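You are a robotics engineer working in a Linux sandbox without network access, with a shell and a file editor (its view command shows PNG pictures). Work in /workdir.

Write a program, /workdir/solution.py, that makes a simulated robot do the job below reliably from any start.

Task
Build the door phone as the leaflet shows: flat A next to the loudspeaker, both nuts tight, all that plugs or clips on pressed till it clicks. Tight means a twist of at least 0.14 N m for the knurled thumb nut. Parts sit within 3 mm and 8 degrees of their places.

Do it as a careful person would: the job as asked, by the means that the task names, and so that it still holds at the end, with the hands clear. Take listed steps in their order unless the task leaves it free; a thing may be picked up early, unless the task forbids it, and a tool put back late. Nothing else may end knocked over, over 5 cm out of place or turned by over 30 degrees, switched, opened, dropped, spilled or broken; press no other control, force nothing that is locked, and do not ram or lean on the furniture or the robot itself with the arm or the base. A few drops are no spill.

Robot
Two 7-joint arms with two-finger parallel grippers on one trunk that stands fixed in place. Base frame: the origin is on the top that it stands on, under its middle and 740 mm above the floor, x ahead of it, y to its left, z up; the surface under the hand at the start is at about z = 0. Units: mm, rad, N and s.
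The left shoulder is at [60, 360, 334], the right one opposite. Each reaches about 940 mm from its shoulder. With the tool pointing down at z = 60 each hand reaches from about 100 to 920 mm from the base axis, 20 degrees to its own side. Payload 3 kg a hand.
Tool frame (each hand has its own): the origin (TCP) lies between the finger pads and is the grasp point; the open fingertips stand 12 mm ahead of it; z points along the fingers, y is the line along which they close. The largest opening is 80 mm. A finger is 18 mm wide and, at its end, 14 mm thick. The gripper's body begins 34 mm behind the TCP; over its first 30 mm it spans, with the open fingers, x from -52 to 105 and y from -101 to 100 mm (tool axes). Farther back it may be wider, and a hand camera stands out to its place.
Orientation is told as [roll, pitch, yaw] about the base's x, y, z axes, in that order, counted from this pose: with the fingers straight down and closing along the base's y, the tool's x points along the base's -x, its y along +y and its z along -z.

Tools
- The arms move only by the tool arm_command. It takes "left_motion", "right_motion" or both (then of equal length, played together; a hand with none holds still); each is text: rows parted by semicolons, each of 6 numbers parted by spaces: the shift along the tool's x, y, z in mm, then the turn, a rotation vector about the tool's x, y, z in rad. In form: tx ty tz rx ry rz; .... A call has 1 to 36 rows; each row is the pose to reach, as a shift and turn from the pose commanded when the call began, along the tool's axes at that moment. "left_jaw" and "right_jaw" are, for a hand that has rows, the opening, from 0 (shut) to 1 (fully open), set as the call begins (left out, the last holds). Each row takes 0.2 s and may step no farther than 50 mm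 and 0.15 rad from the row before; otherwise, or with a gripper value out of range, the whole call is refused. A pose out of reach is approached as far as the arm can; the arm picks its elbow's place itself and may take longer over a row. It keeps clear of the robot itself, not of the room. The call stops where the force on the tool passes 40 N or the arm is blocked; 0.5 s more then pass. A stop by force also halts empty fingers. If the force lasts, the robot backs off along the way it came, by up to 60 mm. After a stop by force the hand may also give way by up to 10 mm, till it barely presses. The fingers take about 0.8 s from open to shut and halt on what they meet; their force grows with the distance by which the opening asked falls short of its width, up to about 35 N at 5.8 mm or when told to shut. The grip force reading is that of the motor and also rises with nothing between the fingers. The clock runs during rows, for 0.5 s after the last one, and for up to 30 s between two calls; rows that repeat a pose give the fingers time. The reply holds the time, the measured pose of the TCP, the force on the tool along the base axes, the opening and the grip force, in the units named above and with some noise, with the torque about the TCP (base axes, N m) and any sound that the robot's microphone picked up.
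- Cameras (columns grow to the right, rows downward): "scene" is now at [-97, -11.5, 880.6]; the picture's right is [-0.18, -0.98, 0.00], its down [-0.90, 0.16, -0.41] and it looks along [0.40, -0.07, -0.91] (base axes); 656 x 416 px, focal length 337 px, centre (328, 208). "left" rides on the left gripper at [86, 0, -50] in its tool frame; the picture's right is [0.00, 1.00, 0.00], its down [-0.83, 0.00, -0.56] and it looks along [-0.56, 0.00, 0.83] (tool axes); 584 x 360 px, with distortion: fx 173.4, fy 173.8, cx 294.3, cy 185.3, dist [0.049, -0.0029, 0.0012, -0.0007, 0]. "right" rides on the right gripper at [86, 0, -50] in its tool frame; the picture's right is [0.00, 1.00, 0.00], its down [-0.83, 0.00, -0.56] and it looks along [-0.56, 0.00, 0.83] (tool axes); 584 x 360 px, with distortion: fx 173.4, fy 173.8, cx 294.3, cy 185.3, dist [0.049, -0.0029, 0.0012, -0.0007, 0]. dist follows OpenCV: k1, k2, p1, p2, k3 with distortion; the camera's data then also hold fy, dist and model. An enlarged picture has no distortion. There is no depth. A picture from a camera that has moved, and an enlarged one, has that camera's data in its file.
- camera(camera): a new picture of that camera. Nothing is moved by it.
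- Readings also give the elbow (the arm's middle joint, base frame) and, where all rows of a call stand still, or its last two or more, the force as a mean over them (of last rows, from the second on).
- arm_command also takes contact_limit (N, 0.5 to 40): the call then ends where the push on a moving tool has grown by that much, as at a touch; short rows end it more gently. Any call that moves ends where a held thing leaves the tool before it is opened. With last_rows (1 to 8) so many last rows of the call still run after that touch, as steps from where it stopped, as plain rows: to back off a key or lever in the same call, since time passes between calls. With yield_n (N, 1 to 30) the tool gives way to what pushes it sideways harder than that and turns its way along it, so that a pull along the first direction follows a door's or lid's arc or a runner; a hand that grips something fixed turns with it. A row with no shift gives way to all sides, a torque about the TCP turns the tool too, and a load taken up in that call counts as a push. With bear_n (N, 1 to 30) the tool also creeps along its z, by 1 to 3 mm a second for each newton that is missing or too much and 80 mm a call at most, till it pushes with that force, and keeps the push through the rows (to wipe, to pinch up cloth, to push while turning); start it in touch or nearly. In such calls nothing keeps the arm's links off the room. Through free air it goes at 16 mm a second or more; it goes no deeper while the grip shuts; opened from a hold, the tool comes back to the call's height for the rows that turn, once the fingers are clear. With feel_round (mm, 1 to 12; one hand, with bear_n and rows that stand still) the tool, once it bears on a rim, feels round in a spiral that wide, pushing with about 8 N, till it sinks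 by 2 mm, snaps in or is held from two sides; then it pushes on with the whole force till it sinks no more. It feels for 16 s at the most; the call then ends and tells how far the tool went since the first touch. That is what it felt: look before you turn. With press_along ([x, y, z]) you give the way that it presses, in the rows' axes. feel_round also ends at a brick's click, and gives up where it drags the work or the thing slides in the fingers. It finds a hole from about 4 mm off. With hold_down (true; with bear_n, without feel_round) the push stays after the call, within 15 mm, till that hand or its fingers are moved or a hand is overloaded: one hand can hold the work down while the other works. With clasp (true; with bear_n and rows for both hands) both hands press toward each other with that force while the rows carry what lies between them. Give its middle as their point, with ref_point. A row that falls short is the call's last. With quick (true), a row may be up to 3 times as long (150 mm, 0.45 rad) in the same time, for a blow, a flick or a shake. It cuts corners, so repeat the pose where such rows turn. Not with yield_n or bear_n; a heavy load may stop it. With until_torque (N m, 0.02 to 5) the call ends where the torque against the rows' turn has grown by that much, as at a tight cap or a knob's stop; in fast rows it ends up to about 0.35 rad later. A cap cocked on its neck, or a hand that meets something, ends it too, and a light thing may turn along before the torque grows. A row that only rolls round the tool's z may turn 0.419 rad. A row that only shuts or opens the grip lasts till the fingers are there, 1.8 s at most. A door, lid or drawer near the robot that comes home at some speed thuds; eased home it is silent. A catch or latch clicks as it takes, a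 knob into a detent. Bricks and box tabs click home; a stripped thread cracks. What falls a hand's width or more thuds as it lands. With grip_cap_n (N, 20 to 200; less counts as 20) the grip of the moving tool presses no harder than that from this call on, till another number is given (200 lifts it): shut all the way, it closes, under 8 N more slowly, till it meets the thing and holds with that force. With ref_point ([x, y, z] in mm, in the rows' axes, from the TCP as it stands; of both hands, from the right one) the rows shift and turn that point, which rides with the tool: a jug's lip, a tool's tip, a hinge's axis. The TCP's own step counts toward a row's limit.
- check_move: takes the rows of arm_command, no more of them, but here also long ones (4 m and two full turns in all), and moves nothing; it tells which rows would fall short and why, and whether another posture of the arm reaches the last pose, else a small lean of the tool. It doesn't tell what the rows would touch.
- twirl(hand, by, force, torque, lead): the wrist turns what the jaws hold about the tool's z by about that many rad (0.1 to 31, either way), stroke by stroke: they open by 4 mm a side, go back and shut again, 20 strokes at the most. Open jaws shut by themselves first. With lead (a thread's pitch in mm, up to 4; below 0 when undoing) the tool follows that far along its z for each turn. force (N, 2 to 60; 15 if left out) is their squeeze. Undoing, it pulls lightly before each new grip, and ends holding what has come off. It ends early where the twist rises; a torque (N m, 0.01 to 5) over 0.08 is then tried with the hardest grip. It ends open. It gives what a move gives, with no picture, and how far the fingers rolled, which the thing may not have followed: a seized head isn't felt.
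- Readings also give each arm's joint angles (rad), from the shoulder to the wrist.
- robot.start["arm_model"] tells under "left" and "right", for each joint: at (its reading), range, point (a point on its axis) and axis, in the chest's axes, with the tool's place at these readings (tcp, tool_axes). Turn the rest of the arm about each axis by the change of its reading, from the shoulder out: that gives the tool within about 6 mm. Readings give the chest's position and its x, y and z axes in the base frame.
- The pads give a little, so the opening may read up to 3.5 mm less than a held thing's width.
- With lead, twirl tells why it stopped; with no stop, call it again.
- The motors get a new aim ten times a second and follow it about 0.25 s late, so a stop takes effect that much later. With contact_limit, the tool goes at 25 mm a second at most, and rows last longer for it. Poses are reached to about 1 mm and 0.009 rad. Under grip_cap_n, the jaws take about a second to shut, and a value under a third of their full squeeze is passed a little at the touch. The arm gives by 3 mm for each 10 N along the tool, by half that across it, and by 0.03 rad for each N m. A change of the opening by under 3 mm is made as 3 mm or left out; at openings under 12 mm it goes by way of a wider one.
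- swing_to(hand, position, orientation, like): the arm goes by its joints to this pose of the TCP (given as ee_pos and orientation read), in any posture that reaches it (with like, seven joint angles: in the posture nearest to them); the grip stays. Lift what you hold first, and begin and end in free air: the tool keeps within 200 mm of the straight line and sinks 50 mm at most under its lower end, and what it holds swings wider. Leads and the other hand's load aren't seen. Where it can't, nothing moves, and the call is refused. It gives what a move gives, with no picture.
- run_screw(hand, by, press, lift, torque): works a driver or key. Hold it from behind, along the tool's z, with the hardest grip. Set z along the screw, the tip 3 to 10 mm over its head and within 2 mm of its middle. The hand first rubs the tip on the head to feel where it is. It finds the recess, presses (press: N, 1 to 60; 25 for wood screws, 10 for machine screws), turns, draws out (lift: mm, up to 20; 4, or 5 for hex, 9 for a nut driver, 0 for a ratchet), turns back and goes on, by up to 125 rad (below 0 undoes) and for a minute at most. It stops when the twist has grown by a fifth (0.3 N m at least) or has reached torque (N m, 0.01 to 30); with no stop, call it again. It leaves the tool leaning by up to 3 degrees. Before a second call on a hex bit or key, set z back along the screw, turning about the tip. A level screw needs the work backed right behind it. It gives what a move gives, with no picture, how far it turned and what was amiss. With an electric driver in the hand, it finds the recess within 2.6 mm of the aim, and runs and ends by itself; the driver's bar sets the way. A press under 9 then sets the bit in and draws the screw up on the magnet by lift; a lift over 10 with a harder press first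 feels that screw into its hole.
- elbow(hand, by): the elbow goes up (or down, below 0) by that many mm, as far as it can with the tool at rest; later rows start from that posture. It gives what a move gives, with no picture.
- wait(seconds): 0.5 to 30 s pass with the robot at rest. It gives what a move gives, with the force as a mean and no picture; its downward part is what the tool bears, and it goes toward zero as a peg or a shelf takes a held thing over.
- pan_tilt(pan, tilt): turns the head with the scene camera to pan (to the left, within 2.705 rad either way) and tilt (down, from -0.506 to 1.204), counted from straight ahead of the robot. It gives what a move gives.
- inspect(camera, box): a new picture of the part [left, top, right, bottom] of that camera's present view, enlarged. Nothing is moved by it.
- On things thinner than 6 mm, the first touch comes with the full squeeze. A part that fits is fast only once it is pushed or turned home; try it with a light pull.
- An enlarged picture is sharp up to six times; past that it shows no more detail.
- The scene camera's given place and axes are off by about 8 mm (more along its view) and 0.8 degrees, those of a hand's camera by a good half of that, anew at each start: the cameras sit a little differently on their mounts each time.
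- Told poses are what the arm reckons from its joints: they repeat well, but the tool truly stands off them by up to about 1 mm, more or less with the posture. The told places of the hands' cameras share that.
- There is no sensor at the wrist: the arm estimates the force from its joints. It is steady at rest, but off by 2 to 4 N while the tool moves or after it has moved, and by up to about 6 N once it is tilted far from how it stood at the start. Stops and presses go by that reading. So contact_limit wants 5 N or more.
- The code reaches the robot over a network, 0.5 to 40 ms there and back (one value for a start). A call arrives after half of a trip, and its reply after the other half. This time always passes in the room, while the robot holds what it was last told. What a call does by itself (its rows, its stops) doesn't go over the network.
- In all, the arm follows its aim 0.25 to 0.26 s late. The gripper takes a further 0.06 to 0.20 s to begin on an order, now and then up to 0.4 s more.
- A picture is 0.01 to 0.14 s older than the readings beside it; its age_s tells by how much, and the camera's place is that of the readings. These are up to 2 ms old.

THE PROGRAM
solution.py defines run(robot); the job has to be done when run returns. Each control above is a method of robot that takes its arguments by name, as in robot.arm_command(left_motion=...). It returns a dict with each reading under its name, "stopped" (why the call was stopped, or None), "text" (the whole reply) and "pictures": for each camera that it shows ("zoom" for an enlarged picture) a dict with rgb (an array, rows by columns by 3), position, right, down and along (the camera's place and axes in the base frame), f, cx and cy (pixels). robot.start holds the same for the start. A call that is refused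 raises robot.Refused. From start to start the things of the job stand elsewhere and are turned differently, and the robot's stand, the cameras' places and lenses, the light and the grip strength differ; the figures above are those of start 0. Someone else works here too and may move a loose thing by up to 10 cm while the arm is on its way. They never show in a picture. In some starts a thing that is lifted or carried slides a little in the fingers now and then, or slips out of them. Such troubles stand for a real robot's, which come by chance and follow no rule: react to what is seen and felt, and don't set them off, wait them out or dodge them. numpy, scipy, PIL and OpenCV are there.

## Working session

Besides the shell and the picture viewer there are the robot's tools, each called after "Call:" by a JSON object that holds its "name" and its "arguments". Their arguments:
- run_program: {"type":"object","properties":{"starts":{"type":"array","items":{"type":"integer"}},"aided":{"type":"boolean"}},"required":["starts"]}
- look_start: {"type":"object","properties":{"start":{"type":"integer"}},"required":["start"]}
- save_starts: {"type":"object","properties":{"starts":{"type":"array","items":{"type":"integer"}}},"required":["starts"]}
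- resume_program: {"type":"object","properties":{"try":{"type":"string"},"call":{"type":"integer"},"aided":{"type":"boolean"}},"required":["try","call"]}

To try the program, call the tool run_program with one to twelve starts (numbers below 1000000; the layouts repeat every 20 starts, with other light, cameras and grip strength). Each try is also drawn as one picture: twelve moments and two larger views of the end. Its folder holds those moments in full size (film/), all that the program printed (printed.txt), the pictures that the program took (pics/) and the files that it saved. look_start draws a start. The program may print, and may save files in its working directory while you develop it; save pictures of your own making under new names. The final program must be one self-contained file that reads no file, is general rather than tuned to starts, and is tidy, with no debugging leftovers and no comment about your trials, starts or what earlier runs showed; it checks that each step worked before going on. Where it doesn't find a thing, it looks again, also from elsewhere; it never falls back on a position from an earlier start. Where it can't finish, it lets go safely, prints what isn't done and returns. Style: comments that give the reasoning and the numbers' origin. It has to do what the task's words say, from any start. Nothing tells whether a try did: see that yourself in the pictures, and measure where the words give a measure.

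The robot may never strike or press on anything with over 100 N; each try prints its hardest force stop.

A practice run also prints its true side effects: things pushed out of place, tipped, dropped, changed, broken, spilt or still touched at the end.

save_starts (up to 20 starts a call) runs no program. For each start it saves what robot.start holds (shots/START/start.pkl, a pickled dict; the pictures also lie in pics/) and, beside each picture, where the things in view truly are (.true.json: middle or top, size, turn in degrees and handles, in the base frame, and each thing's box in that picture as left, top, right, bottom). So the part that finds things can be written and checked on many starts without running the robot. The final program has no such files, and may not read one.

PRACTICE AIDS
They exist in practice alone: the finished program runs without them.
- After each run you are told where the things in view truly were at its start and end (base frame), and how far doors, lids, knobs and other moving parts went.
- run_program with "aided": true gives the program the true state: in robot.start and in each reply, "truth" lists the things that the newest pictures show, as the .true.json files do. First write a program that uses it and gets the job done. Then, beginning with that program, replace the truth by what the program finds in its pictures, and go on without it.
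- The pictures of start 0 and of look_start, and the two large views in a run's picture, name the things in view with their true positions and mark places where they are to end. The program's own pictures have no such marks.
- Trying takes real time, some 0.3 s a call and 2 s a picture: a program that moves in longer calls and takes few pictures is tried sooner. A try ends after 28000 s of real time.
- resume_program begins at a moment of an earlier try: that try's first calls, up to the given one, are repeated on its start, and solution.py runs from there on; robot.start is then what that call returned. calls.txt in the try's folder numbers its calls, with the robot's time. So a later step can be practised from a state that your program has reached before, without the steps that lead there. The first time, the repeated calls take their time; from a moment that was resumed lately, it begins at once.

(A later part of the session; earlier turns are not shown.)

```bash
cd /workdir && cat src/b_fit.py
```

```text
# ---------------------------------------------------------------------------
# Pictures, and fitting a shape's edges to them
# ---------------------------------------------------------------------------


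# Each paint's RGB at a middling exposure, and how dim or bright it gets in shade or glare.
PAINTS = {"dark": ((46, 51, 54), 0, 85), "grey": ((86, 84, 86), 55, 140), "steel": ((150, 150, 154), 55, 255),
          "white": ((205, 205, 208), 110, 255), "cream": ((165, 158, 138), 80, 240), "glass": ((46, 57, 92), 30, 130),
          "red": ((181, 68, 64), 35, 210), "yellow": ((206, 170, 50), 45, 210), "teal": ((61, 155, 167), 40, 200),
          "blue": ((72, 94, 160), 35, 180), "green": ((50, 82, 63), 25, 140), "chrome": ((150, 150, 154), 55, 255),
          "black": ((25, 27, 28), 0, 55)}
BOARD_GREEN = 69, 93, 86
UNKNOWN = "unknown"  # the paint of holes and mirroring faces, which show whatever is there
EDGE_WAYS = 8
PAINT_MAP = {name: EDGE_WAYS + number for number, name in enumerate(PAINTS)}  # the maps of edges come first
MARGIN = 100  # blank pixels round the maps, for stencils that reach beyond the picture


def chroma(rgb):
    """Colour ratios that stay the same in light and shade."""
    levels = np.log(np.asarray(rgb, np.float32) + 15)
    return levels[..., 0] - levels[..., 1], levels[..., 2] - levels[..., 1]


def likeness(rgb, paint):
    """From 0 to 1: how well each pixel passes for that paint."""
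    typical, dimmest, brightest = PAINTS[paint]
    (a, b), (want_a, want_b) = chroma(rgb), chroma(typical)
    size = np.hypot(want_a, want_b)
    # Glare and deep shade wash a colour out, to about half of its strength.
    strength = np.clip((a * want_a + b * want_b) / max(size ** 2, 1e-4), 0.55, 1.35)
    miss = ((a - strength * want_a) ** 2 + (b - strength * want_b) ** 2) / (0.1 + 0.08 * size) ** 2
    level = rgb.mean(-1)
    return np.exp(-0.5 * (miss + ((level - np.clip(level, dimmest, brightest)) / 12) ** 2))


def off_board(rgb):
    """From 0 to 1: how far each pixel's colour is from the board's, which keeps to within 0.05 in light and shade."""
    (a, b), (want_a, want_b) = chroma(rgb), chroma(BOARD_GREEN)
    return 1 - np.exp(-0.5 * ((a - want_a) ** 2 + (b - want_b) ** 2) / 0.06 ** 2)


def gleam(rgb):
    """From 0 to 1: is it brighter or darker here than all round? That tells round chrome from the grey table."""
    level = np.uint8(np.clip(rgb.mean(-1), 0, 255))
    # The window is 40 mm wide or more, so that a bell push fills less than half of it.
    contrast = np.abs(np.log((level + np.float32(30)) / (cv2.medianBlur(level, 61) + np.float32(30))))
    return np.clip((cv2.dilate(contrast, np.ones((3, 3))) - 0.04) / 0.1, 0, 1)


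def faint(one, other):
    """Is an edge between these paints ("" for the surroundings) likely to be faint?"""
    return (one == other) | (np.isin(one, ("", UNKNOWN)) & np.isin(other, ("", UNKNOWN)))


def edge_maps(rgb):
    """From 0 to 1, for each of eight directions: is there a step across it near this pixel?"""
    levels = cv2.GaussianBlur(np.log(rgb + 30), (0, 0), 0.8)
    dx, dy = (cv2.Sobel(levels, -1, *order, scale=1 / 8) for order in ((1, 0), (0, 1)))
    xx, xy, yy = (dx * dx).sum(2), (dx * dy).sum(2), (dy * dy).sum(2)
    # Grain and soft shadows stay under 0.03 a pixel; a part's outline has 0.12 and more.
    strength = np.clip((np.sqrt(xx + yy) - 0.03) / 0.1, 0, 1)
    for angle in np.arange(EDGE_WAYS) * 2 * np.pi / EDGE_WAYS:
        aligned = ((xx - yy) * np.cos(angle) + 2 * xy * np.sin(angle)) / (xx + yy + 1e-9)
        yield cv2.blur((strength * np.clip(aligned, 0, 1) ** 2).astype(np.float32), (3, 3))


class View:
    """A picture with its camera's frame (x right, y down, z along the view)."""

    def __init__(self, picture, frame):
        self.rgb = np.ascontiguousarray(picture["rgb"]).astype(np.float32)
        self.frame = frame
        self.focal = np.array([picture["f"], picture.get("fy", picture["f"])])
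        # The told centre counts from the picture's edge, arrays from the first pixel's middle.
        self.centre = np.array([picture["cx"], picture["cy"]]) - 0.5
        self.bend = picture.get("dist", (0, 0))[:2]
        self.size = np.array(self.rgb.shape[1::-1])
        self.screens = []  # (shape, frame) of things that may stand in the way
        self.forget_cues()
        self.explain([])

    @property
    def eye(self):
        return self.frame[:3, 3]

    def project(self, points):
        local = (points - self.eye) @ self.frame[:3, :3]
        flat = local[..., :2] / np.maximum(local[..., 2:], 1.0)
        spread = np.minimum((flat ** 2).sum(-1, keepdims=True), 8.0)
        return self.centre + self.focal * flat * (1 + spread * (self.bend[0] + spread * self.bend[1]))

    def inside(self, pixels, margin=0):
        return ((pixels >= margin) & (pixels <= self.size - 1 - margin)).all(-1)

    def scale(self, point):
        """Pixels a millimetre at that point."""
        return self.focal[0] / max((point - self.eye) @ self.frame[:3, 2], 1.0)

    def sample(self, pixels):
        pixels = pixels.astype(np.float32)
        return cv2.remap(self.rgb, pixels[..., 0], pixels[..., 1], cv2.INTER_LINEAR,
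                         borderMode=cv2.BORDER_REPLICATE)

    def cues(self, point, cell):
        """Maps of edges and paints (0 to 255), with pixels of about cell mm at that point; and their scale."""
        shrink = 1 / max(1, round(self.scale(point) * cell))
        if shrink not in self.all_cues:
            rgb = cv2.resize(self.rgb, None, fx=shrink, fy=shrink, interpolation=cv2.INTER_AREA)
            smooth = cv2.GaussianBlur(rgb, (0, 0), 0.7)
            foreign = off_board(smooth)
            paints = (foreign * likeness(smooth, paint) * (gleam(smooth) if paint == "chrome" else 1) for paint in PAINTS)
            maps = itertools.chain(edge_maps(rgb), paints)
            self.all_cues[shrink] = np.array([np.uint8(255 * one) for one in maps])
        if shrink not in self.open_cues:
            maps = self.all_cues[shrink]
            maps = maps * cv2.resize(self.unexplained, maps.shape[:0:-1], interpolation=cv2.INTER_NEAREST)
            self.open_cues[shrink] = np.pad(maps, ((0, 0), (MARGIN, MARGIN), (MARGIN, MARGIN)))
        return self.open_cues[shrink], shrink

    def forget_cues(self):
        self.all_cues, self.open_cues = {}, {}

    def explain(self, things):
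        """Blank out these (shape, frame) and no others, so that a search doesn't take them for something else."""
        covered = np.zeros(self.rgb.shape[:2], np.uint8)
        for shape, frame in things:
            triangles = place(frame, shape.triangles)
            ahead = ((triangles - self.eye) @ self.frame[:3, 2] > 10).all(1)
            for corners in np.round(self.project(triangles[ahead])).astype(np.int32):
                cv2.fillConvexPoly(covered, corners, 1)
        self.unexplained = 1 - cv2.dilate(covered, np.ones((5, 5)))
        self.open_cues = {}

    def clear(self, points, screens=()):
        """Which of these points neither the view's own screens nor these hide."""
        shown = np.ones(len(points), bool)
        for shape, frame in [*self.screens, *screens]:
            back = inverse(frame)
            shown &= ~shape.hides(place(back, self.eye), place(back, points))
        return shown


def mosaic(views, centre, reach, scale=1.7):
    """Pictures from one standpoint, joined into one that looks straight down on centre +- reach (x, y)."""
    eye, size = views[0].eye, np.round(2 * scale * np.array(reach)).astype(int)
    corner = centre[:2] + np.array(reach) * [-1, 1]
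    column, row = np.meshgrid(*(np.arange(count) + 0.5 for count in size))
    ground = np.stack([corner[0] + column / scale, corner[1] - row / scale, 0 * row], -1)

    def blended(strip):
        total, weights = 0, 0
        for view in views:
            pixels = view.project(strip)
            # Each picture fades out toward its border, so that no seam shows; sharper ones count more.
            room = np.minimum(pixels, view.size - 1 - pixels).min(-1, keepdims=True)
            weight = np.exp(np.clip(room, -150, 25) / 4) * view.focal[0] ** 6
            total, weights = total + weight * view.sample(pixels), weights + weight
        return np.float32(total / weights)

    rgb = np.vstack([blended(strip) for strip in np.array_split(ground, 16)])
    cx, cy = scale * (eye[:2] - corner) * [1, -1]
    joined = View({"rgb": rgb, "f": scale * eye[2], "cx": cx, "cy": cy}, pose(eye, np.diag([1.0, -1, -1])))
    joined.screens = views[0].screens
    return joined


class EdgeMatch:
    """For each visible edge point of a shape, the steps in the picture across that edge."""

    CHOICES = 3

    def __init__(self, shape, frame, view, reach, screens):
        self.view = view
        eye = place(inverse(frame), view.eye)
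        index = shape.visible_edges(eye, view.inside(view.project(place(frame, shape.points)), 3))
        self.index = index = index[view.clear(place(frame, shape.points[index]), screens)]
        if not len(index):
            return
        self.points = shape.apparent(index, eye)
        world = place(frame, self.points)
        self.scale = view.scale(world.mean(0))
        self.pixels = view.project(world)
        along = view.project(place(frame, self.points + shape.tangents[index])) - self.pixels
        self.weights = shape.weights[index] * np.minimum(np.linalg.norm(along, axis=1) / self.scale, 1)
        along = unit(along)
        self.across = along[:, ::-1] * [1, -1]

        # Between two paints the step has a known direction; within one paint it is only shading.
        aside = unit(np.cross(shape.tangents[index], self.points - eye)) * 0.25
        sides = [shape.colours_seen(eye, shape.points[index] + way * aside) for way in (-1, 1)]
        paints = [np.array([PAINTS[colour][0] if colour not in ("", "steel", "chrome", UNKNOWN) else (np.nan,) * 3
                            for colour in side]) for side in sides]
        expected = unit(np.nan_to_num((paints[1] - paints[0]) / (paints[1] + paints[0] + 60)))
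        self.weights = self.weights * np.where(faint(*sides), 0.3, 1)

        span = int(reach * self.scale) + 3
        offsets = np.arange(-span, span + 1)
        line = self.pixels[:, None] + offsets[:, None] * self.across[:, None]
        # Averaging along the edge takes out the grain.
        gap = np.clip(self.scale / 4, 0.7, 2.0)
        profile = sum(view.sample(line + k * gap * along[:, None]) for k in (-2, -1, 0, 1, 2)) / 5
        change = profile[:, 2:] - profile[:, :-2]
        slope = np.linalg.norm(change, axis=2)
        slope *= np.einsum("nkc,nc->nk", change, expected) >= 0
        before, here, after = slope[:, :-2], slope[:, 1:-1], slope[:, 2:]
        # Steps count against the local brightness, as dark parts have faint edges.
        peaks = ((here >= before) & (here > after)) * here / (profile[:, 2:-2].mean(2) + 30)
        best = np.argsort(-peaks, axis=1)[:, :self.CHOICES]
        before, here, after, peaks = (np.take_along_axis(x, best, 1) for x in (before, here, after, peaks))
        fine = 0.5 * (before - after) / np.minimum(before - 2 * here + after, -1e-9)
        self.offsets = offsets[2:-2][best] + np.clip(fine, -0.5, 0.5)
        # Grain gives steps up to about 0.05; from 0.25 on an edge is beyond doubt.
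        self.strengths = np.clip((peaks - 0.05) / 0.2, 0, 1)

    def moved(self, world):
        """How far, in mm across the edge, the points have moved in the picture."""
        return ((self.view.project(world) - self.pixels) * self.across).sum(-1) / self.scale

    def misses(self, world, tolerance):
        """Distance in mm from each point to its likeliest step, and the trust in that."""
        tolerance = max(tolerance, 0.7 / self.scale)
        miss = self.offsets / self.scale - self.moved(world)[:, None]
        trust = self.strengths / (1 + (miss / tolerance) ** 2) ** 2
        rows, best = np.arange(len(miss)), trust.argmax(1)
        return miss[rows, best], trust[rows, best] * self.weights

    def weakest_share(self, trust):
        """The share of the edges that was found, for the direction in which it is least."""
        found, wanted = ((self.across.T * weights) @ self.across for weights in (trust, self.weights))
        return np.linalg.eigvals(np.linalg.solve(wanted + 1e-3 * np.eye(2), found)).real.min()


@dataclass
class Fit:
    """A fitted frame, and what the edges tell of it."""

    frame: np.ndarray
    information: np.ndarray
    length: float = 0.0  # of the visible edges
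    found: float = 0.0  # the share of them that the picture has
    weakest: float = 0.0  # that share in the worst direction


def fit_edges(shape, frame, view, slack, reaches=(2.5, 1.2, 0.7), screens=()):
    """Move the frame till the shape's edges lie on the picture's edges.

    slack is a 6 x 6 information matrix that holds the frame near its first value.
    screens are (shape, frame) of things that the shape stands in, which hide some of its edges.
    """
    first = frame
    probes = np.diag([0.05] * 3 + [0.002] * 3)
    for reach in reaches:
        match = EdgeMatch(shape, frame, view, reach, screens)
        if len(match.index) <= 5:
            return Fit(first, np.zeros((6, 6)))
        slope = np.stack([match.moved(place(nudged(frame, probe), match.points)) / probe.sum() for probe in probes], 1)
        for tolerance in reach * np.array([0.8, 0.6, 0.45, 0.35]):
            miss, trust = match.misses(place(frame, match.points), tolerance)
            # Neighbouring points err alike, so each counts as good to 0.3 mm or 2 px only.
            weighted = slope.T * trust / max(0.3, 2 / match.scale) ** 2
            gained, pull = weighted @ slope, weighted @ miss + slack @ step_between(frame, first)
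            frame = nudged(frame, np.linalg.solve(gained + slack, pull))
    _, trust = match.misses(place(frame, match.points), max(0.6, 1.6 / match.scale))
    weight = match.weights.sum()
    return Fit(frame, gained, weight * shape.spacing, trust.sum() / weight, match.weakest_share(trust))


def leeway(frame, axes, shifts, turns):
    """Information matrix for expected errors (mm, rad) along the given axes."""
    local = np.kron(np.eye(2), frame[:3, :3].T @ axes)
    return local @ np.diag(1 / np.r_[shifts, turns] ** 2) @ local.T


# ---------------------------------------------------------------------------
# Searching a picture for a shape
# ---------------------------------------------------------------------------


def spread_directions(count):
    height = 1 - (2 * np.arange(count) + 1) / count
    angle = np.arange(count) * np.pi * (3 - np.sqrt(5))
    return np.c_[np.sqrt(1 - height ** 2) * np.cos(angle), np.sqrt(1 - height ** 2) * np.sin(angle), height]


SIGHT_LINES = spread_directions(400)  # 10 degrees apart
EDGE_MARKS, FACE_MARKS, RIM_MARKS = 64, 48, 24


def picked(weights, count):
    """So many indices, spread evenly over the weights."""
    total = np.cumsum(weights)
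    return np.searchsorted(total, (np.arange(count) + 0.5) / count * total[-1])


@functools.lru_cache(maxsize=None)
def stencil(shape, sight_line):
    """What to expect of a shape from that side.

    Returns marks on its edges, on its faces and just outside its outline; the edges' tangents;
    and for the other marks the map to read: the paint that a face has and its surroundings lack.
    """
    toward = SIGHT_LINES[sight_line]
    eye = shape.middle + toward * max(300, 3 * shape.radius)
    index = shape.visible_edges(eye)
    points, tangents = shape.points[index], shape.tangents[index]
    aside = np.cross(tangents, unit(eye - points))
    length, aside = shape.weights[index] * np.linalg.norm(aside, axis=1), unit(aside)
    left, right = (shape.colours_seen(eye, points + way * 0.25 * aside) for way in (-1, 1))
    edges = picked(length * np.where(faint(left, right), 0.2, 1), EDGE_MARKS)
    rim = picked(length * (left != right) * np.where((left == "") | (right == ""), 1, 0.01), RIM_MARKS)
    outside = points[rim] + aside[rim] * np.where(left[rim] == "", -2.5, 2.5)[:, None]

    axes = frame_along(toward, EY)
    flat = (shape.corners - shape.middle) @ axes
    grid = np.stack(np.meshgrid(*np.linspace(flat.min(0), flat.max(0), 36).T[:2], 0), -1).reshape(-1, 3)
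    rays = shape.middle + grid @ axes.T - eye
    share, face = shape.hits(eye, eye + rays)
    painted = np.isfinite(share) & (shape.colours[face] != UNKNOWN)
    hit = painted if painted.any() else np.isfinite(share)
    surface, paints = eye + rays[hit] * share[hit, None], shape.colours[face[hit]]
    # A small patch of its own paint tells more than its area would suggest.
    _, group, area = np.unique(paints, return_inverse=True, return_counts=True)
    order = np.argsort(group, kind="stable")
    faces = order[picked(area[group[order]] ** -0.5, FACE_MARKS)]
    paints = np.r_[paints[faces], np.where(left == "", right, left)[rim]]
    return (np.vstack([shape.apparent(index[edges], eye), surface[faces], outside]), tangents[edges],
            np.array([PAINT_MAP.get(paint, PAINT_MAP["chrome"]) for paint in paints]))


def stencil_scores(shape, view, frames, shifts, cell):
    """How well the picture bears out each frame (rows) after each shift (columns), up to about 1."""
    axes, origins = frames[:, :3, :3], frames[:, None, :3, 3]
    middle = (axes @ shape.middle).mean(0) + origins.mean((0, 1))
    lines = ((view.eye - middle) @ axes @ SIGHT_LINES.T).argmax(1)
    marks, tangents, paints = (np.array(x) for x in zip(*(stencil(shape, line) for line in lines)))
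    marks = marks @ np.swapaxes(axes, 1, 2) + origins
    pixels = view.project(marks)
    along = view.project(marks[:, :EDGE_MARKS] + tangents @ np.swapaxes(axes, 1, 2)) - pixels[:, :EDGE_MARKS]
    ways = np.round(np.arctan2(-along[..., 0], along[..., 1]) / np.pi * EDGE_WAYS).astype(int) % EDGE_WAYS

    maps, shrink = view.cues(middle, cell)
    _, height, width = maps.shape
    cells = np.round((pixels + 0.5) * shrink - 0.5).astype(int) + MARGIN
    cells = np.clip(cells, MARGIN // 2, np.array([width, height]) - 1 - MARGIN // 2)
    steps = np.round((view.project(middle + shifts) - view.project(middle)) * shrink).astype(int)
    steps = np.clip(steps, -MARGIN // 2, MARGIN // 2) @ [1, width]
    places = (np.c_[ways, paints] * height * width + cells @ [1, width]).T
    scores = np.zeros((len(frames), len(shifts)), np.float32)
    for group, weight in zip(np.split(places, [EDGE_MARKS, EDGE_MARKS + FACE_MARKS]), (0.5, 0.5, -0.25)):
        total = np.zeros(scores.shape, np.uint16)
        for column in group:
            total += maps.ravel().take(column[:, None] + steps)
        scores += total * np.float32(weight / 255 / len(group))
    return scores


def grid_shifts(reach, step, axes=np.eye(3)):
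    """A square of shifts in the plane of the first two axes."""
    ticks = np.arange(-(reach // step), reach // step + 1) * step
    return np.array(list(itertools.product(ticks, ticks, [0]))) @ axes.T


def best_placings(shape, view, frames, shifts, count, cell=0.65):
    """The likeliest few of these frames, each with its best shift, as (score, frame)."""
    frames = np.array(frames)
    scores = stencil_scores(shape, view, frames, shifts, cell)
    order = np.argsort(-scores.max(1))[:count]
    return [(scores[k].max(), shifted(frames[k], shifts[scores[k].argmax()])) for k in order]
```

```bash
cd /workdir && cat src/j_look.py && cat dev/lib.py && sed -n 1,214p src/d_parts.py | grep -n -i -A22 "def cover_faces\|^COVER"
```

```text
# ---------------------------------------------------------------------------
# Close looks: at a part that lies, at a part in the hand, and at the chassis
# ---------------------------------------------------------------------------

PRINT_GRAIN = 0.2  # mm a pixel in the picture of a plate's lettering


@functools.lru_cache(maxsize=None)
def inked_word():
    """The word FLAT where it stands on a plate's top of 22 x 6 mm."""
    ink = np.zeros((round(6 / PRINT_GRAIN), round(22 / PRINT_GRAIN)), np.uint8)
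    for stroke in np.round(16 * ((LETTERING.reshape(-1, 2, 2) + [11, 3]) / PRINT_GRAIN - 0.5)).astype(np.int32):
        cv2.polylines(ink, [stroke], False, 255, 2, cv2.LINE_AA, 4)
    return cv2.GaussianBlur(np.float32(ink), (0, 0), 1.3)


def legibility(frame, view):
    """How well a plate's top reads as FLAT in that frame, and with the plate turned end for end."""
    top = place(frame, [0, 0, 25])
    if view.scale(top) * frame[:3, 2] @ unit(view.eye - top) < 1.2:
        return np.zeros(2)
    along, up = np.meshgrid(*(np.arange(PRINT_GRAIN / 2 - half, half, PRINT_GRAIN) for half in (11.6, 4)))
    patch = view.sample(view.project(place(frame, np.stack([-up, along, 25 + 0 * up], -1))))
    # The print is light on the dark plates and dark on the yellow one.
    level = patch.mean(-1)
    ink = np.abs(level - np.median(level))
    return np.array([cv2.matchTemplate(ink, np.ascontiguousarray(inked_word()[::way, ::way]),
                                       cv2.TM_CCOEFF_NORMED).max() for way in (1, -1)])


def bore_shade(frame, view, end):
    """The brightness in the middle of a nut's end, as a share of that round it."""
    x, y = np.meshgrid(*[np.arange(-7, 7.1, 0.25)] * 2)
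    level = view.sample(view.project(place(frame, np.stack([x, y, end + 0 * x], -1)))).mean(-1)
    level, radius = cv2.GaussianBlur(level, (0, 0), 3), np.hypot(x, y)
    return (level[radius < 2.5].min() + 5) / (np.percentile(level[(radius > 4.5) & (radius < 7)], 25) + 5)


def righted(kind, frame, view):
    """The frame, turned end for end if a name plate's lettering or a nut's bore says so."""
    if kind in PLATES:
        straight, turned = legibility(frame, view)
        if turned > max(straight + 0.08, 0.4):
            return frame @ pose(axes=about(2, np.pi))
    elif kind is NUT:
        facing = frame[:3, 2] @ unit(view.eye - place(frame, kind.shape.middle))
        # Only the foot has a bore. It reads about 0.3, and the plain top 0.85 and more.
        if abs(facing) > 0.35 and (bore_shade(frame, view, 15 * (facing > 0)) < 0.7) == (facing > 0):
            return frame @ pose(15 * EZ, about(0, np.pi))
    return frame


def refitted(scene, part, view):
    """The part fitted anew from where it was last seen."""
    view.explain(view.screens)
    starts = part.frame, sharpened(part.kind.shape, view, part.frame)
    return max((settled(scene, part.kind, start, view, scene.neighbours(part)) for start in starts),
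               key=lambda fitted: fitted.score)


def fitted_in_phone(scene, kind, frame, view):
    """A part that stands in the phone, fitted by those of its edges that the phone doesn't hide."""
    phone = [(assembly(scene.seated), scene.chassis)] * (kind is not COVER)
    fit = fit_edges(kind.shape, frame, view, leeway(frame, np.eye(3), [1.5] * 3, [0.05] * 3), screens=phone)
    return Part(kind, righted(kind, fit.frame, view), fit.found - 0.1)


def look_at(rig, hand, part, afresh):
    """Bring a lying part's frame up to date; tells whether it is still about there.

    Afresh, all its attitudes are tried again, and its neighbours are measured too.
    """
    scene, kind = rig.scene, part.kind
    view = rig.view(hand, part.middle, min(kind.shape.radius + (30 if afresh else 15), 130))
    others = [other for other in scene.loose if other is not part]
    options, in_phone = [refitted(scene, part, view)], scene.over_phone(part.middle)
    if afresh or options[0].score < part.score - 0.15:
        options += search(scene, [view], [kind], part.middle, (0, 0), others, anywhere=in_phone)
    if in_phone:
        # It may have dropped straight into its seat.
        seats = [scene.seat_frame(seat) for other, seat in steps_left(scene.seated) if other is kind]
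        options += [fitted_in_phone(scene, kind, frame, view) for frame in [part.frame, *seats]
                    if np.linalg.norm((frame - part.frame)[:2, 3]) < 15]
    best = max(options, key=lambda option: option.score)
    if kind is COVER and best.score < CERTAIN:
        # Its long sides and its row of windows fit fairly well anywhere along them, even end for end.
        rivals = [settled(scene, kind, best.frame @ pose(x * EX, about(2, yaw)), view)
                  for x in range(-110, 111, 5) for yaw in (0, np.pi)]
        best = max([best, *rivals], key=lambda option: option.score)
    if best.score < LIKELY:
        return False
    part.frame, part.score = spun_toward(kind, righted(kind, best.frame, view), part.frame[:3, 0]), best.score
    for other in others:
        if afresh and showing([view], other.middle, 5):
            again = refitted(scene, other, view)
            other.frame = again.frame if again.score > 0.55 else other.frame
    return True


def fits_between_pads(shape, guess, tool, view):
    """Fits of a held part that may have slid or turned in the plane of the pads."""
    middle = place(guess, shape.middle)
    sight = unit(np.cross(tool[:3, 1], np.cross(middle - view.eye, tool[:3, 1])))
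    frames = [shifted(turned_about(guess, tool[:3, 3], angle * tool[:3, 1]), depth * sight)
              for angle in np.arange(-6, 7) * min(0.08, 3 / shape.radius) for depth in range(-12, 13, 3)]
    # Across the pads it can be off only by what the camera is.
    shifts = [along * np.cross(sight, tool[:3, 1]) + across * tool[:3, 1]
              for along in np.arange(-12, 12.1, 0.5) for across in (0, -0.7, 0.7, -1.4, 1.4)]
    starts = [guess] + [frame for _, frame in best_placings(shape, view, frames, np.array(shifts), 3, 0.4)]
    fits = [fit_edges(shape, start, view, leeway(start, tool[:3, :3], [2, 0.5, 2], [0.015, 0.1, 0.015]))
            for start in starts]
    unturned = leeway(guess, tool[:3, :3], [1, 0.5, 1], [0.01, 0.002, 0.01])
    return fits + [fit_edges(shape, guess, view, unturned, reaches) for reaches in ((2.5, 1.2, 0.7), (0.9, 0.7))]


def measure_hold(rig, view):
    """Fit the held part to a picture of its own hand's camera."""
    part = rig.held
    shape, tool = part.kind.shape, rig.tool(part.hand)
    expected = tool @ inverse(part.hold)

    def merit(fit):
        """Mostly it hasn't moved, and a small turn or a shift along the sight shows only faintly."""
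        step = step_between(expected, fit.frame)
        return fit.found - min(0.015 * np.linalg.norm(step[:3]), 0.05) - min(3 * np.linalg.norm(step[3:]), 0.04)

    view.explain(view.screens)
    fit = max(fits_between_pads(shape, expected, tool, view), key=merit)
    # The pads square a part, unless they have it by a shallow edge; then it may hang up to 10 degrees askew.
    for roll in (0.09, -0.09, 0.045, -0.045, 0.135, -0.135, 0.18, -0.18):
        if fit.found < 0.65:
            askew = turned_about(expected, place(tool, 8 * EZ), roll * tool[:3, 0])
            rival = max(fits_between_pads(shape, askew, tool, view), key=merit)
            fit = rival if rival.found > fit.found + 0.08 else fit
    if fit.found < 0.4:
        raise Trouble(f"the {part.kind.name} doesn't sit in the fingers as it should")
    part.frame, part.score = righted(part.kind, fit.frame, view), fit.found
    part.hold = inverse(part.frame) @ tool
    view.screens.append((shape, part.frame))


def look_in_hand(rig):
    part = rig.held
    middle = place(rig.tool(part.hand) @ inverse(part.hold), part.kind.shape.middle)
    measure_hold(rig, rig.view(part.hand, middle, part.kind.shape.radius + 12))


def measure_chassis(rig, view):
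    """Bring the chassis' frame up to date: its board lies loose, and each posture of an arm errs differently."""
    scene = rig.scene
    view.explain(view.screens)
    # The wider the search, the more millimetres of edge it takes to rule out a chance match.
    for reach, least in ((4, 50), (25, 120), (110, 200)):
        fit = track(assembly(scene.seated), levelled(scene.chassis), view, reach, 1.5)
        if fit.found > 0.5 and fit.length > least:
            scene.chassis = fit.frame
            return
    raise Trouble("the chassis isn't where it was")


def watch(rig, point, distance):
    """Bring a camera over a place; returns the hand, which is the one that gets there most easily."""
    room, options = Blocks(rig.scene.blocks()), []
    for hand, yaw, angle, (tip, roll) in itertools.product(
            HANDS, np.arange(-2, 3) * np.pi / 4, (0.3, 0.6), ((0, 0), *itertools.product((0.4, 0.8), (0, 0.4, -0.4)))):
        tool = aimed(rig, hand, point, distance, turn(EY * tip) @ turn(EX * roll) @ turn(EZ * yaw) @ DOWN, angle)
        sight = point - place(tool, rig.camera_mount(hand)[:3, 3])
        far = np.linalg.norm(rig.tool(hand)[:3, 3] - tool[:3, 3]) / 500
        if room.gap(placed_balls(tool, np.vstack([GRIPPER_BODY, FINGER_BEADS]))) > 20:
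            options.append((2 * angle_between(sight, -EZ) + 0.2 * abs(yaw) + far + 9 * (tool[2, 3] < 90), hand, tool))
    cost, best = cheapest(np.array([option[0] for option in options]),
                          lambda k: (rig.posture(*options[k][1:], room)[0], options[k][1:]))
    if cost == np.inf:
        raise Trouble(f"neither camera gets a view of {point.round()}")
    rig.travel(*best)
    return best[0]
import sys,pickle,glob,time; sys.path.insert(0,'/workdir/dev')
import build
exec(build.source(),globals())
def told(p):
    U,_,V=np.linalg.svd(np.c_[p['right'],p['down'],p['along']]); return pose(p['position'],U@V)
def tool_of(r,h): return pose(r[h+'_ee_pos'],Rotation.from_euler('xyz',r[h+'_orientation']).as_matrix()@DOWN)
def draw(view,items,s=2,g=1.4):
    im=cv2.resize(np.clip(255*(view.rgb[...,::-1]/255)**(1/g),0,255).astype(np.uint8),None,fx=s,fy=s,interpolation=cv2.INTER_CUBIC)
    for shape,frame in items:
        i=shape.visible_edges(place(inverse(frame),view.eye)); P=place(frame,shape.points[i]); P=P[view.clear(P)]
        for u,v in (view.project(P)+.5)*s-.5: cv2.circle(im,(int(u*16),int(v*16)),8,(255,0,255),-1,cv2.LINE_AA,4)
    return im
def sheet(ims,cols,w=584,out='/workdir/v/a.png',rot=True):
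    ims=[cv2.resize(i[::-1,::-1] if rot else i,(w,int(w*i.shape[0]/i.shape[1]) if i.shape[0]==i.shape[1] else int(w*360/584)),interpolation=cv2.INTER_AREA) for i in ims]
    while len(ims)%cols: ims.append(ims[0]*0)
    cv2.imwrite(out,np.vstack([np.hstack(ims[k:k+cols]) for k in range(0,len(ims),cols)]))
YAW=lambda d: turn(EZ*np.radians(d))
SURVEYS={int(f.split('start')[1].split('/')[0]):f for f in glob.glob('/workdir/runs/00[78]_start*/survey.pkl')}
np.set_printoptions(precision=2,suppress=True,linewidth=170)
def load(run):
    D=pickle.load(open('/workdir/runs/%s/log.pkl'%run,'rb')); D['by']={v['n']:v for v in D['views']}; return D
def view_of(v):
    P=dict(v['picture']); P['rgb']=cv2.imdecode(P['rgb'],1); w=View(P,v['frame']); r=v['reading']
    if v['camera'] in HANDS:
        w.rgb*=v['state'].get('gains',{}).get(v['camera'],v.get('gain',1))
        t=tool_of(r,v['camera']); w.screens=[(finger_shape(r[h+'_gripper_width']),tool_of(r,h)) for h in HANDS if np.linalg.norm(tool_of(r,h)[:3,3]-t[:3,3])<150]
    return w
def part_of(p): return None if p is None else Part(**dict(p,kind=KINDS[p['kind']]))
def scene_of(d):
    s=Scene(); s.chassis,s.leaflet,s.loose,s.seated=d['chassis'],d['leaflet'],[part_of(p) for p in d['loose']],tuple((KINDS[k],x) for k,x in d['seated']); s.failed=[f for f in d['failed'] if len(f)==2]; return s
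class FakeRig(Rig):
    def __init__(self,d,reading):
        self.scene=scene_of(d); self.reading=reading; self.held=part_of(d['held']); self.corrections=d['corr']
71:COVER = Kind("cover", Shape(cover_faces()), [block((276, 58), 0, 30)],
72-             [(block((14, 58), 0, 30), 1)] + [(block((44, 8), 0, 30, (0, y)), 2) for y in (-25, 25)],
73-             (EZ, -EZ, EY, -EY), [(0, 0, 4)], 20, paint="steel")
74-NUT = round_kind("thumb nut", nut_faces(), 20, 15, [(x, 0, 34) for x in (-STUD_X, STUD_X)], 8, (EZ, EX, -EZ),
75-                 catch=5)
76-BEZEL = round_kind("lens bezel", bezel_faces(), 26, 12, [(CAMERA_X, 0, 34)], 6, catch=3, clicks=True)
77-# The hood is taken over its centre of mass; pressed nearer its closed end, it tips instead of clicking.
78-HOOD = Kind("rain hood", Shape(hood_faces()), HOOD_WALLS,
79-            [(block((22, 65), 0, 52, (-11, 0)), 1), (block((3, 20), 0, 52, (-31, 0)), 0)], (EZ, EX, EY, -EY),
80-            [(-109, 0, 4)], 30, 25, clicks=True)
81-
82-# In the order of the leaflet's steps.
83-KINDS = [CAMERA, SPEAKER, FOB, *PLATES, PUSH, COVER, NUT, BEZEL, HOOD]
84-STEPS = [(kind, seat) for kind in KINDS for seat in kind.seats]
85-
86-FIXTURE = Shape(base_faces() + socket_faces() + nest_faces(), 2)
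87-NEST_SHAPES = {at: Shape(socket(rect, outer, hole, 0, NEST_HEIGHT, "dark", at), 2) for outer, hole, at in NESTS}
88-LEAFLET = Shape(leaflet_faces(), 2)
89-CAPTION = Shape([(rect(144, 7, DECAL, (0, -70.5)), "white")], 2)  # the line of print on the board
90-# Board, nests and chassis in the chassis' frame; then the heap of cloth and the post beyond the board's TOP end.
91-BENCH = ([block(BOARD_SIZE, -BOARD_TOP, 0, BOARD_MIDDLE), block(CRADLE, 0, 5), block((270, 52), 0, 10),
92-          block((27, 27), 0, 16, (CAMERA_X, 0)), block((43.4,), 0, 15, (SPEAKER_X, 0)),
93-          block((25, 33), 0, 16, (FOB_X, 0))]
```

```bash
cd /workdir && grep -n -A26 "def cover_faces" src/c_shapes.py && cat src/l_job.py
```

```text
69:def cover_faces():
70-    """An open box of 2 mm sheet; its holes show from both sides."""
71-    holes = [ring(6.6, 0, (x, 0)) for x in (-STUD_X, STUD_X)] + [ring(16, 0, (CAMERA_X, 0))]
72-    for x in FLATS_X:
73-        holes += [rect(16, 28, 0, (x, PLATE_Y)), ring(15, 0, (x, PUSH_Y))]
74-    return (sweep("steel", rect(272, 54, 28), "steel", rect(272, 54, 0), "steel", rect(276, 58, 0), UNKNOWN,
75-                  rect(276, 58, 30), "steel")
76-            + [(rect(28, 42, 30 + DECAL, (FOB_X, 0)), "grey")]
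77-            + [(hole[::way] + (29 + way * (1 + DECAL)) * EZ, UNKNOWN) for hole in holes for way in (1, -1)])
78-
79-
80-def nut_faces():
81-    return sweep("black", ring(5.5, 0), "dark", ring(20, 0), "dark", ring(20, 14.5), "dark", ring(19.3, 15), "dark")
82-
83-
84-def bezel_faces():
85-    return sweep("black", ring(15, 0), "dark", ring(26, 0), "dark", ring(26, 11), "dark", ring(24, 12), "dark",
86-                 ring(18, 12), "glass")
87-
88-
89-def hood_faces():
90-    """Three walls 3 mm thick; the side walls slope down toward the open end and have a lead-in below."""
91-    half = np.array([[32.5, 32.5, 30], [-5, 32.5, 52], [-32.5, 32.5, 52]])
92-    outside = np.vstack([half, half[::-1] * [1, -1, 1]])
93-    inside = outside - np.c_[[0, 0, -3, -3, 0, 0], np.sign(outside[:, 1]) * 3, np.zeros(6)]
94-    high = np.vstack([outside, inside[::-1]])
95-    throat = high * [1, 1, 0] + 6 * EZ


# ---------------------------------------------------------------------------
# The job
# ---------------------------------------------------------------------------

ATTEMPTS = 20  # for each step
MISHAPS = Trouble, ValueError, IndexError, cv2.error  # a picture with nothing to fit may end in one of the last three


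def missing_kinds(rig):
    """One entry for each part whose whereabouts aren't known."""
    kinds = [kind for kind, _ in steps_left(rig.scene.seated)]
    for part in rig.scene.loose + [rig.held] * bool(rig.held):
        kinds.remove(part.kind)
    return kinds


def survey(scene, views, wanted, least=FAINT, anywhere=False):
    centre = place(scene.chassis, [0, 23, 0])
    scene.loose += search(scene, views, wanted, centre, (200, 580), scene.loose, scene.mistaken, least, anywhere)


def get_ready(rig):
    """Find the bench, calibrate both hands' cameras and find the parts."""
    for more_tries in (True, True, False):
        try:
            clear_hands(rig)
            find_bench(rig)
            sightings, views, offset = [], [], next(rig.scene.standpoints)
            for hand in HANDS:
                calibrate(rig, hand, sightings)
                views.append(survey_view(rig, hand, offset))
                measure_leaflet(rig, hand)
            return survey(rig.scene, views, missing_kinds(rig))
        except MISHAPS as trouble:
            if not more_tries:
                raise
            print(f"Looking again: {trouble}.")


def look_round(rig, spot):
    """Search 130 mm round a place, if a camera can get over it."""
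    scene = rig.scene
    with contextlib.suppress(Trouble):
        view = rig.view(watch(rig, spot, 300), spot, 140)
        scene.loose += search(scene, [view], missing_kinds(rig), spot, (130, 130), scene.loose, scene.mistaken)


def look_into_phone(rig):
    """Search the phone itself, from near, as much in it could pass for a part."""
    scene = rig.scene
    middle = place(scene.chassis, [0, 0, 25])
    with contextlib.suppress(Trouble):
        hand = watch(rig, middle, 230)
        tiles = [rig.view(hand, place(scene.chassis, [x, 0, 25]), 65) for x in (-95, 0, 95)]
        views = [mosaic(tiles, middle, (110, 210), 2.6)]
        scene.loose += search(scene, views, missing_kinds(rig), middle, (20, 145), scene.loose, scene.mistaken,
                              anywhere=True)


def hunt(rig, kind):
    """Look for a part: where it was lost, then all over the bench, in the phone and on the rest of the table."""
    scene = rig.scene
    last, scene.lost_at = scene.lost_at, None
    if last is not None:
        look_round(rig, scene.ground(last))
        if missing_kinds(rig) and scene.over_phone(last, 40):
            look_into_phone(rig)
    if scene.lying(kind):
        return
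    offset = next(scene.standpoints)
    views = [survey_view(rig, hand, offset) for hand in HANDS]
    # A doubtful match may be sitting on the part that is missing.
    scene.loose = [part for part in scene.loose if part.score > 0.5]
    survey(scene, views, missing_kinds(rig))
    if not scene.lying(kind):
        look_into_phone(rig)
    # What falls may bounce 200 mm and more: to between the arms' columns, or past the leaflet.
    outskirts = [np.array([50, y, 0]) for y in (120, -120, 200, -200)]
    outskirts += [place(scene.leaflet, [x, 130, 0]) for x in (-350, 350)]
    for spot in sorted(outskirts, key=lambda spot: 0 if last is None else np.linalg.norm(spot - last)):
        if not scene.lying(kind):
            look_round(rig, spot)
    if not scene.lying(kind):
        # Now the best match anywhere will do, as a close look comes next.
        survey(scene, views, [kind], POSSIBLE, anywhere=True)
    if not scene.lying(kind):
        raise Trouble(f"the {kind.name} can't be found")


def carry_on(rig, planner, only_to_move=False):
    """Do the next thing with the held part: seat it, else hand it over, else put it where it is easier to take."""
    part = rig.held
    ways = ((planner.seating, seat_part), (planner.handing, hand_over),
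            (planner.setting_down, set_down), (planner.standing_up, set_down))
    for plan, act in ways[2 * only_to_move:]:
        cost, target = plan(part.hand, part.hold, part.width)
        if cost < np.inf:
            with noting_failure(rig.scene, part.hand, target):
                return act(rig, planner, target)
    raise Trouble(f"there is no place to put the {part.kind.name}")


def build_in(rig, kind, seat):
    """One step of the leaflet, tried again from whatever state a mishap has left."""
    scene, troubles, moves, stale = rig.scene, 0, 0, 0
    for _ in range(4 * ATTEMPTS):
        stale += 1
        try:
            if rig.held:
                # A hold that leads nowhere is given up, and the part is taken anew.
                moves += 1
                carry_on(rig, Planner(rig, rig.held, seat), only_to_move=moves > 4 or rig.held.kind is not kind)
            elif stale > 12:
                # A step takes five turns at most if all goes well: things aren't as they are believed to be.
                scene.loose, scene.lost_at, stale = [], None, 0
            elif scene.lying(kind) and scene.lost_at is None:
                # The part that was handled last is the last in the list.
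                moves, planner = 0, Planner(rig, scene.lying(kind)[-1], seat)
                try:
                    take(rig, planner)
                except Cramped:
                    make_room(rig, planner)
            else:
                hunt(rig, kind)
        except MISHAPS as trouble:
            print(f"{kind.name}: {trouble}")
            troubles += 1
        # The cover has to wait for all that goes under it.
        if (kind, seat) in scene.seated or (kind is COVER and steps_left(scene.seated)[0] != (kind, seat)):
            return
        if troubles == ATTEMPTS:
            break
    raise Trouble(f"gave up on the {kind.name}")


def clear_hands(rig):
    if rig.held:
        carry_on(rig, Planner(rig, rig.held, rig.held.kind.seats[0]), only_to_move=True)
    for hand in sorted(HANDS, key=lambda hand: rig.tool(hand)[2, 3]):
        rig.park(hand)


def run(robot):
    rig = Rig(robot, Scene())
    try:
        get_ready(rig)
        # A step is taken again if its part has had to come out, or has been knocked out.
        for _ in range(2 * len(STEPS)):
            if steps_left(rig.scene.seated):
                build_in(rig, *steps_left(rig.scene.seated)[0])
    except MISHAPS as trouble:
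        print(f"Stopped: {trouble}.")
    try:
        clear_hands(rig)
    except MISHAPS as trouble:
        print(f"The hands aren't clear: {trouble}.")
    left = [kind.name for kind, _ in steps_left(rig.scene.seated)]
    print("Not built in: " + ", ".join(left) + "." if left else "The door phone is built.")
```

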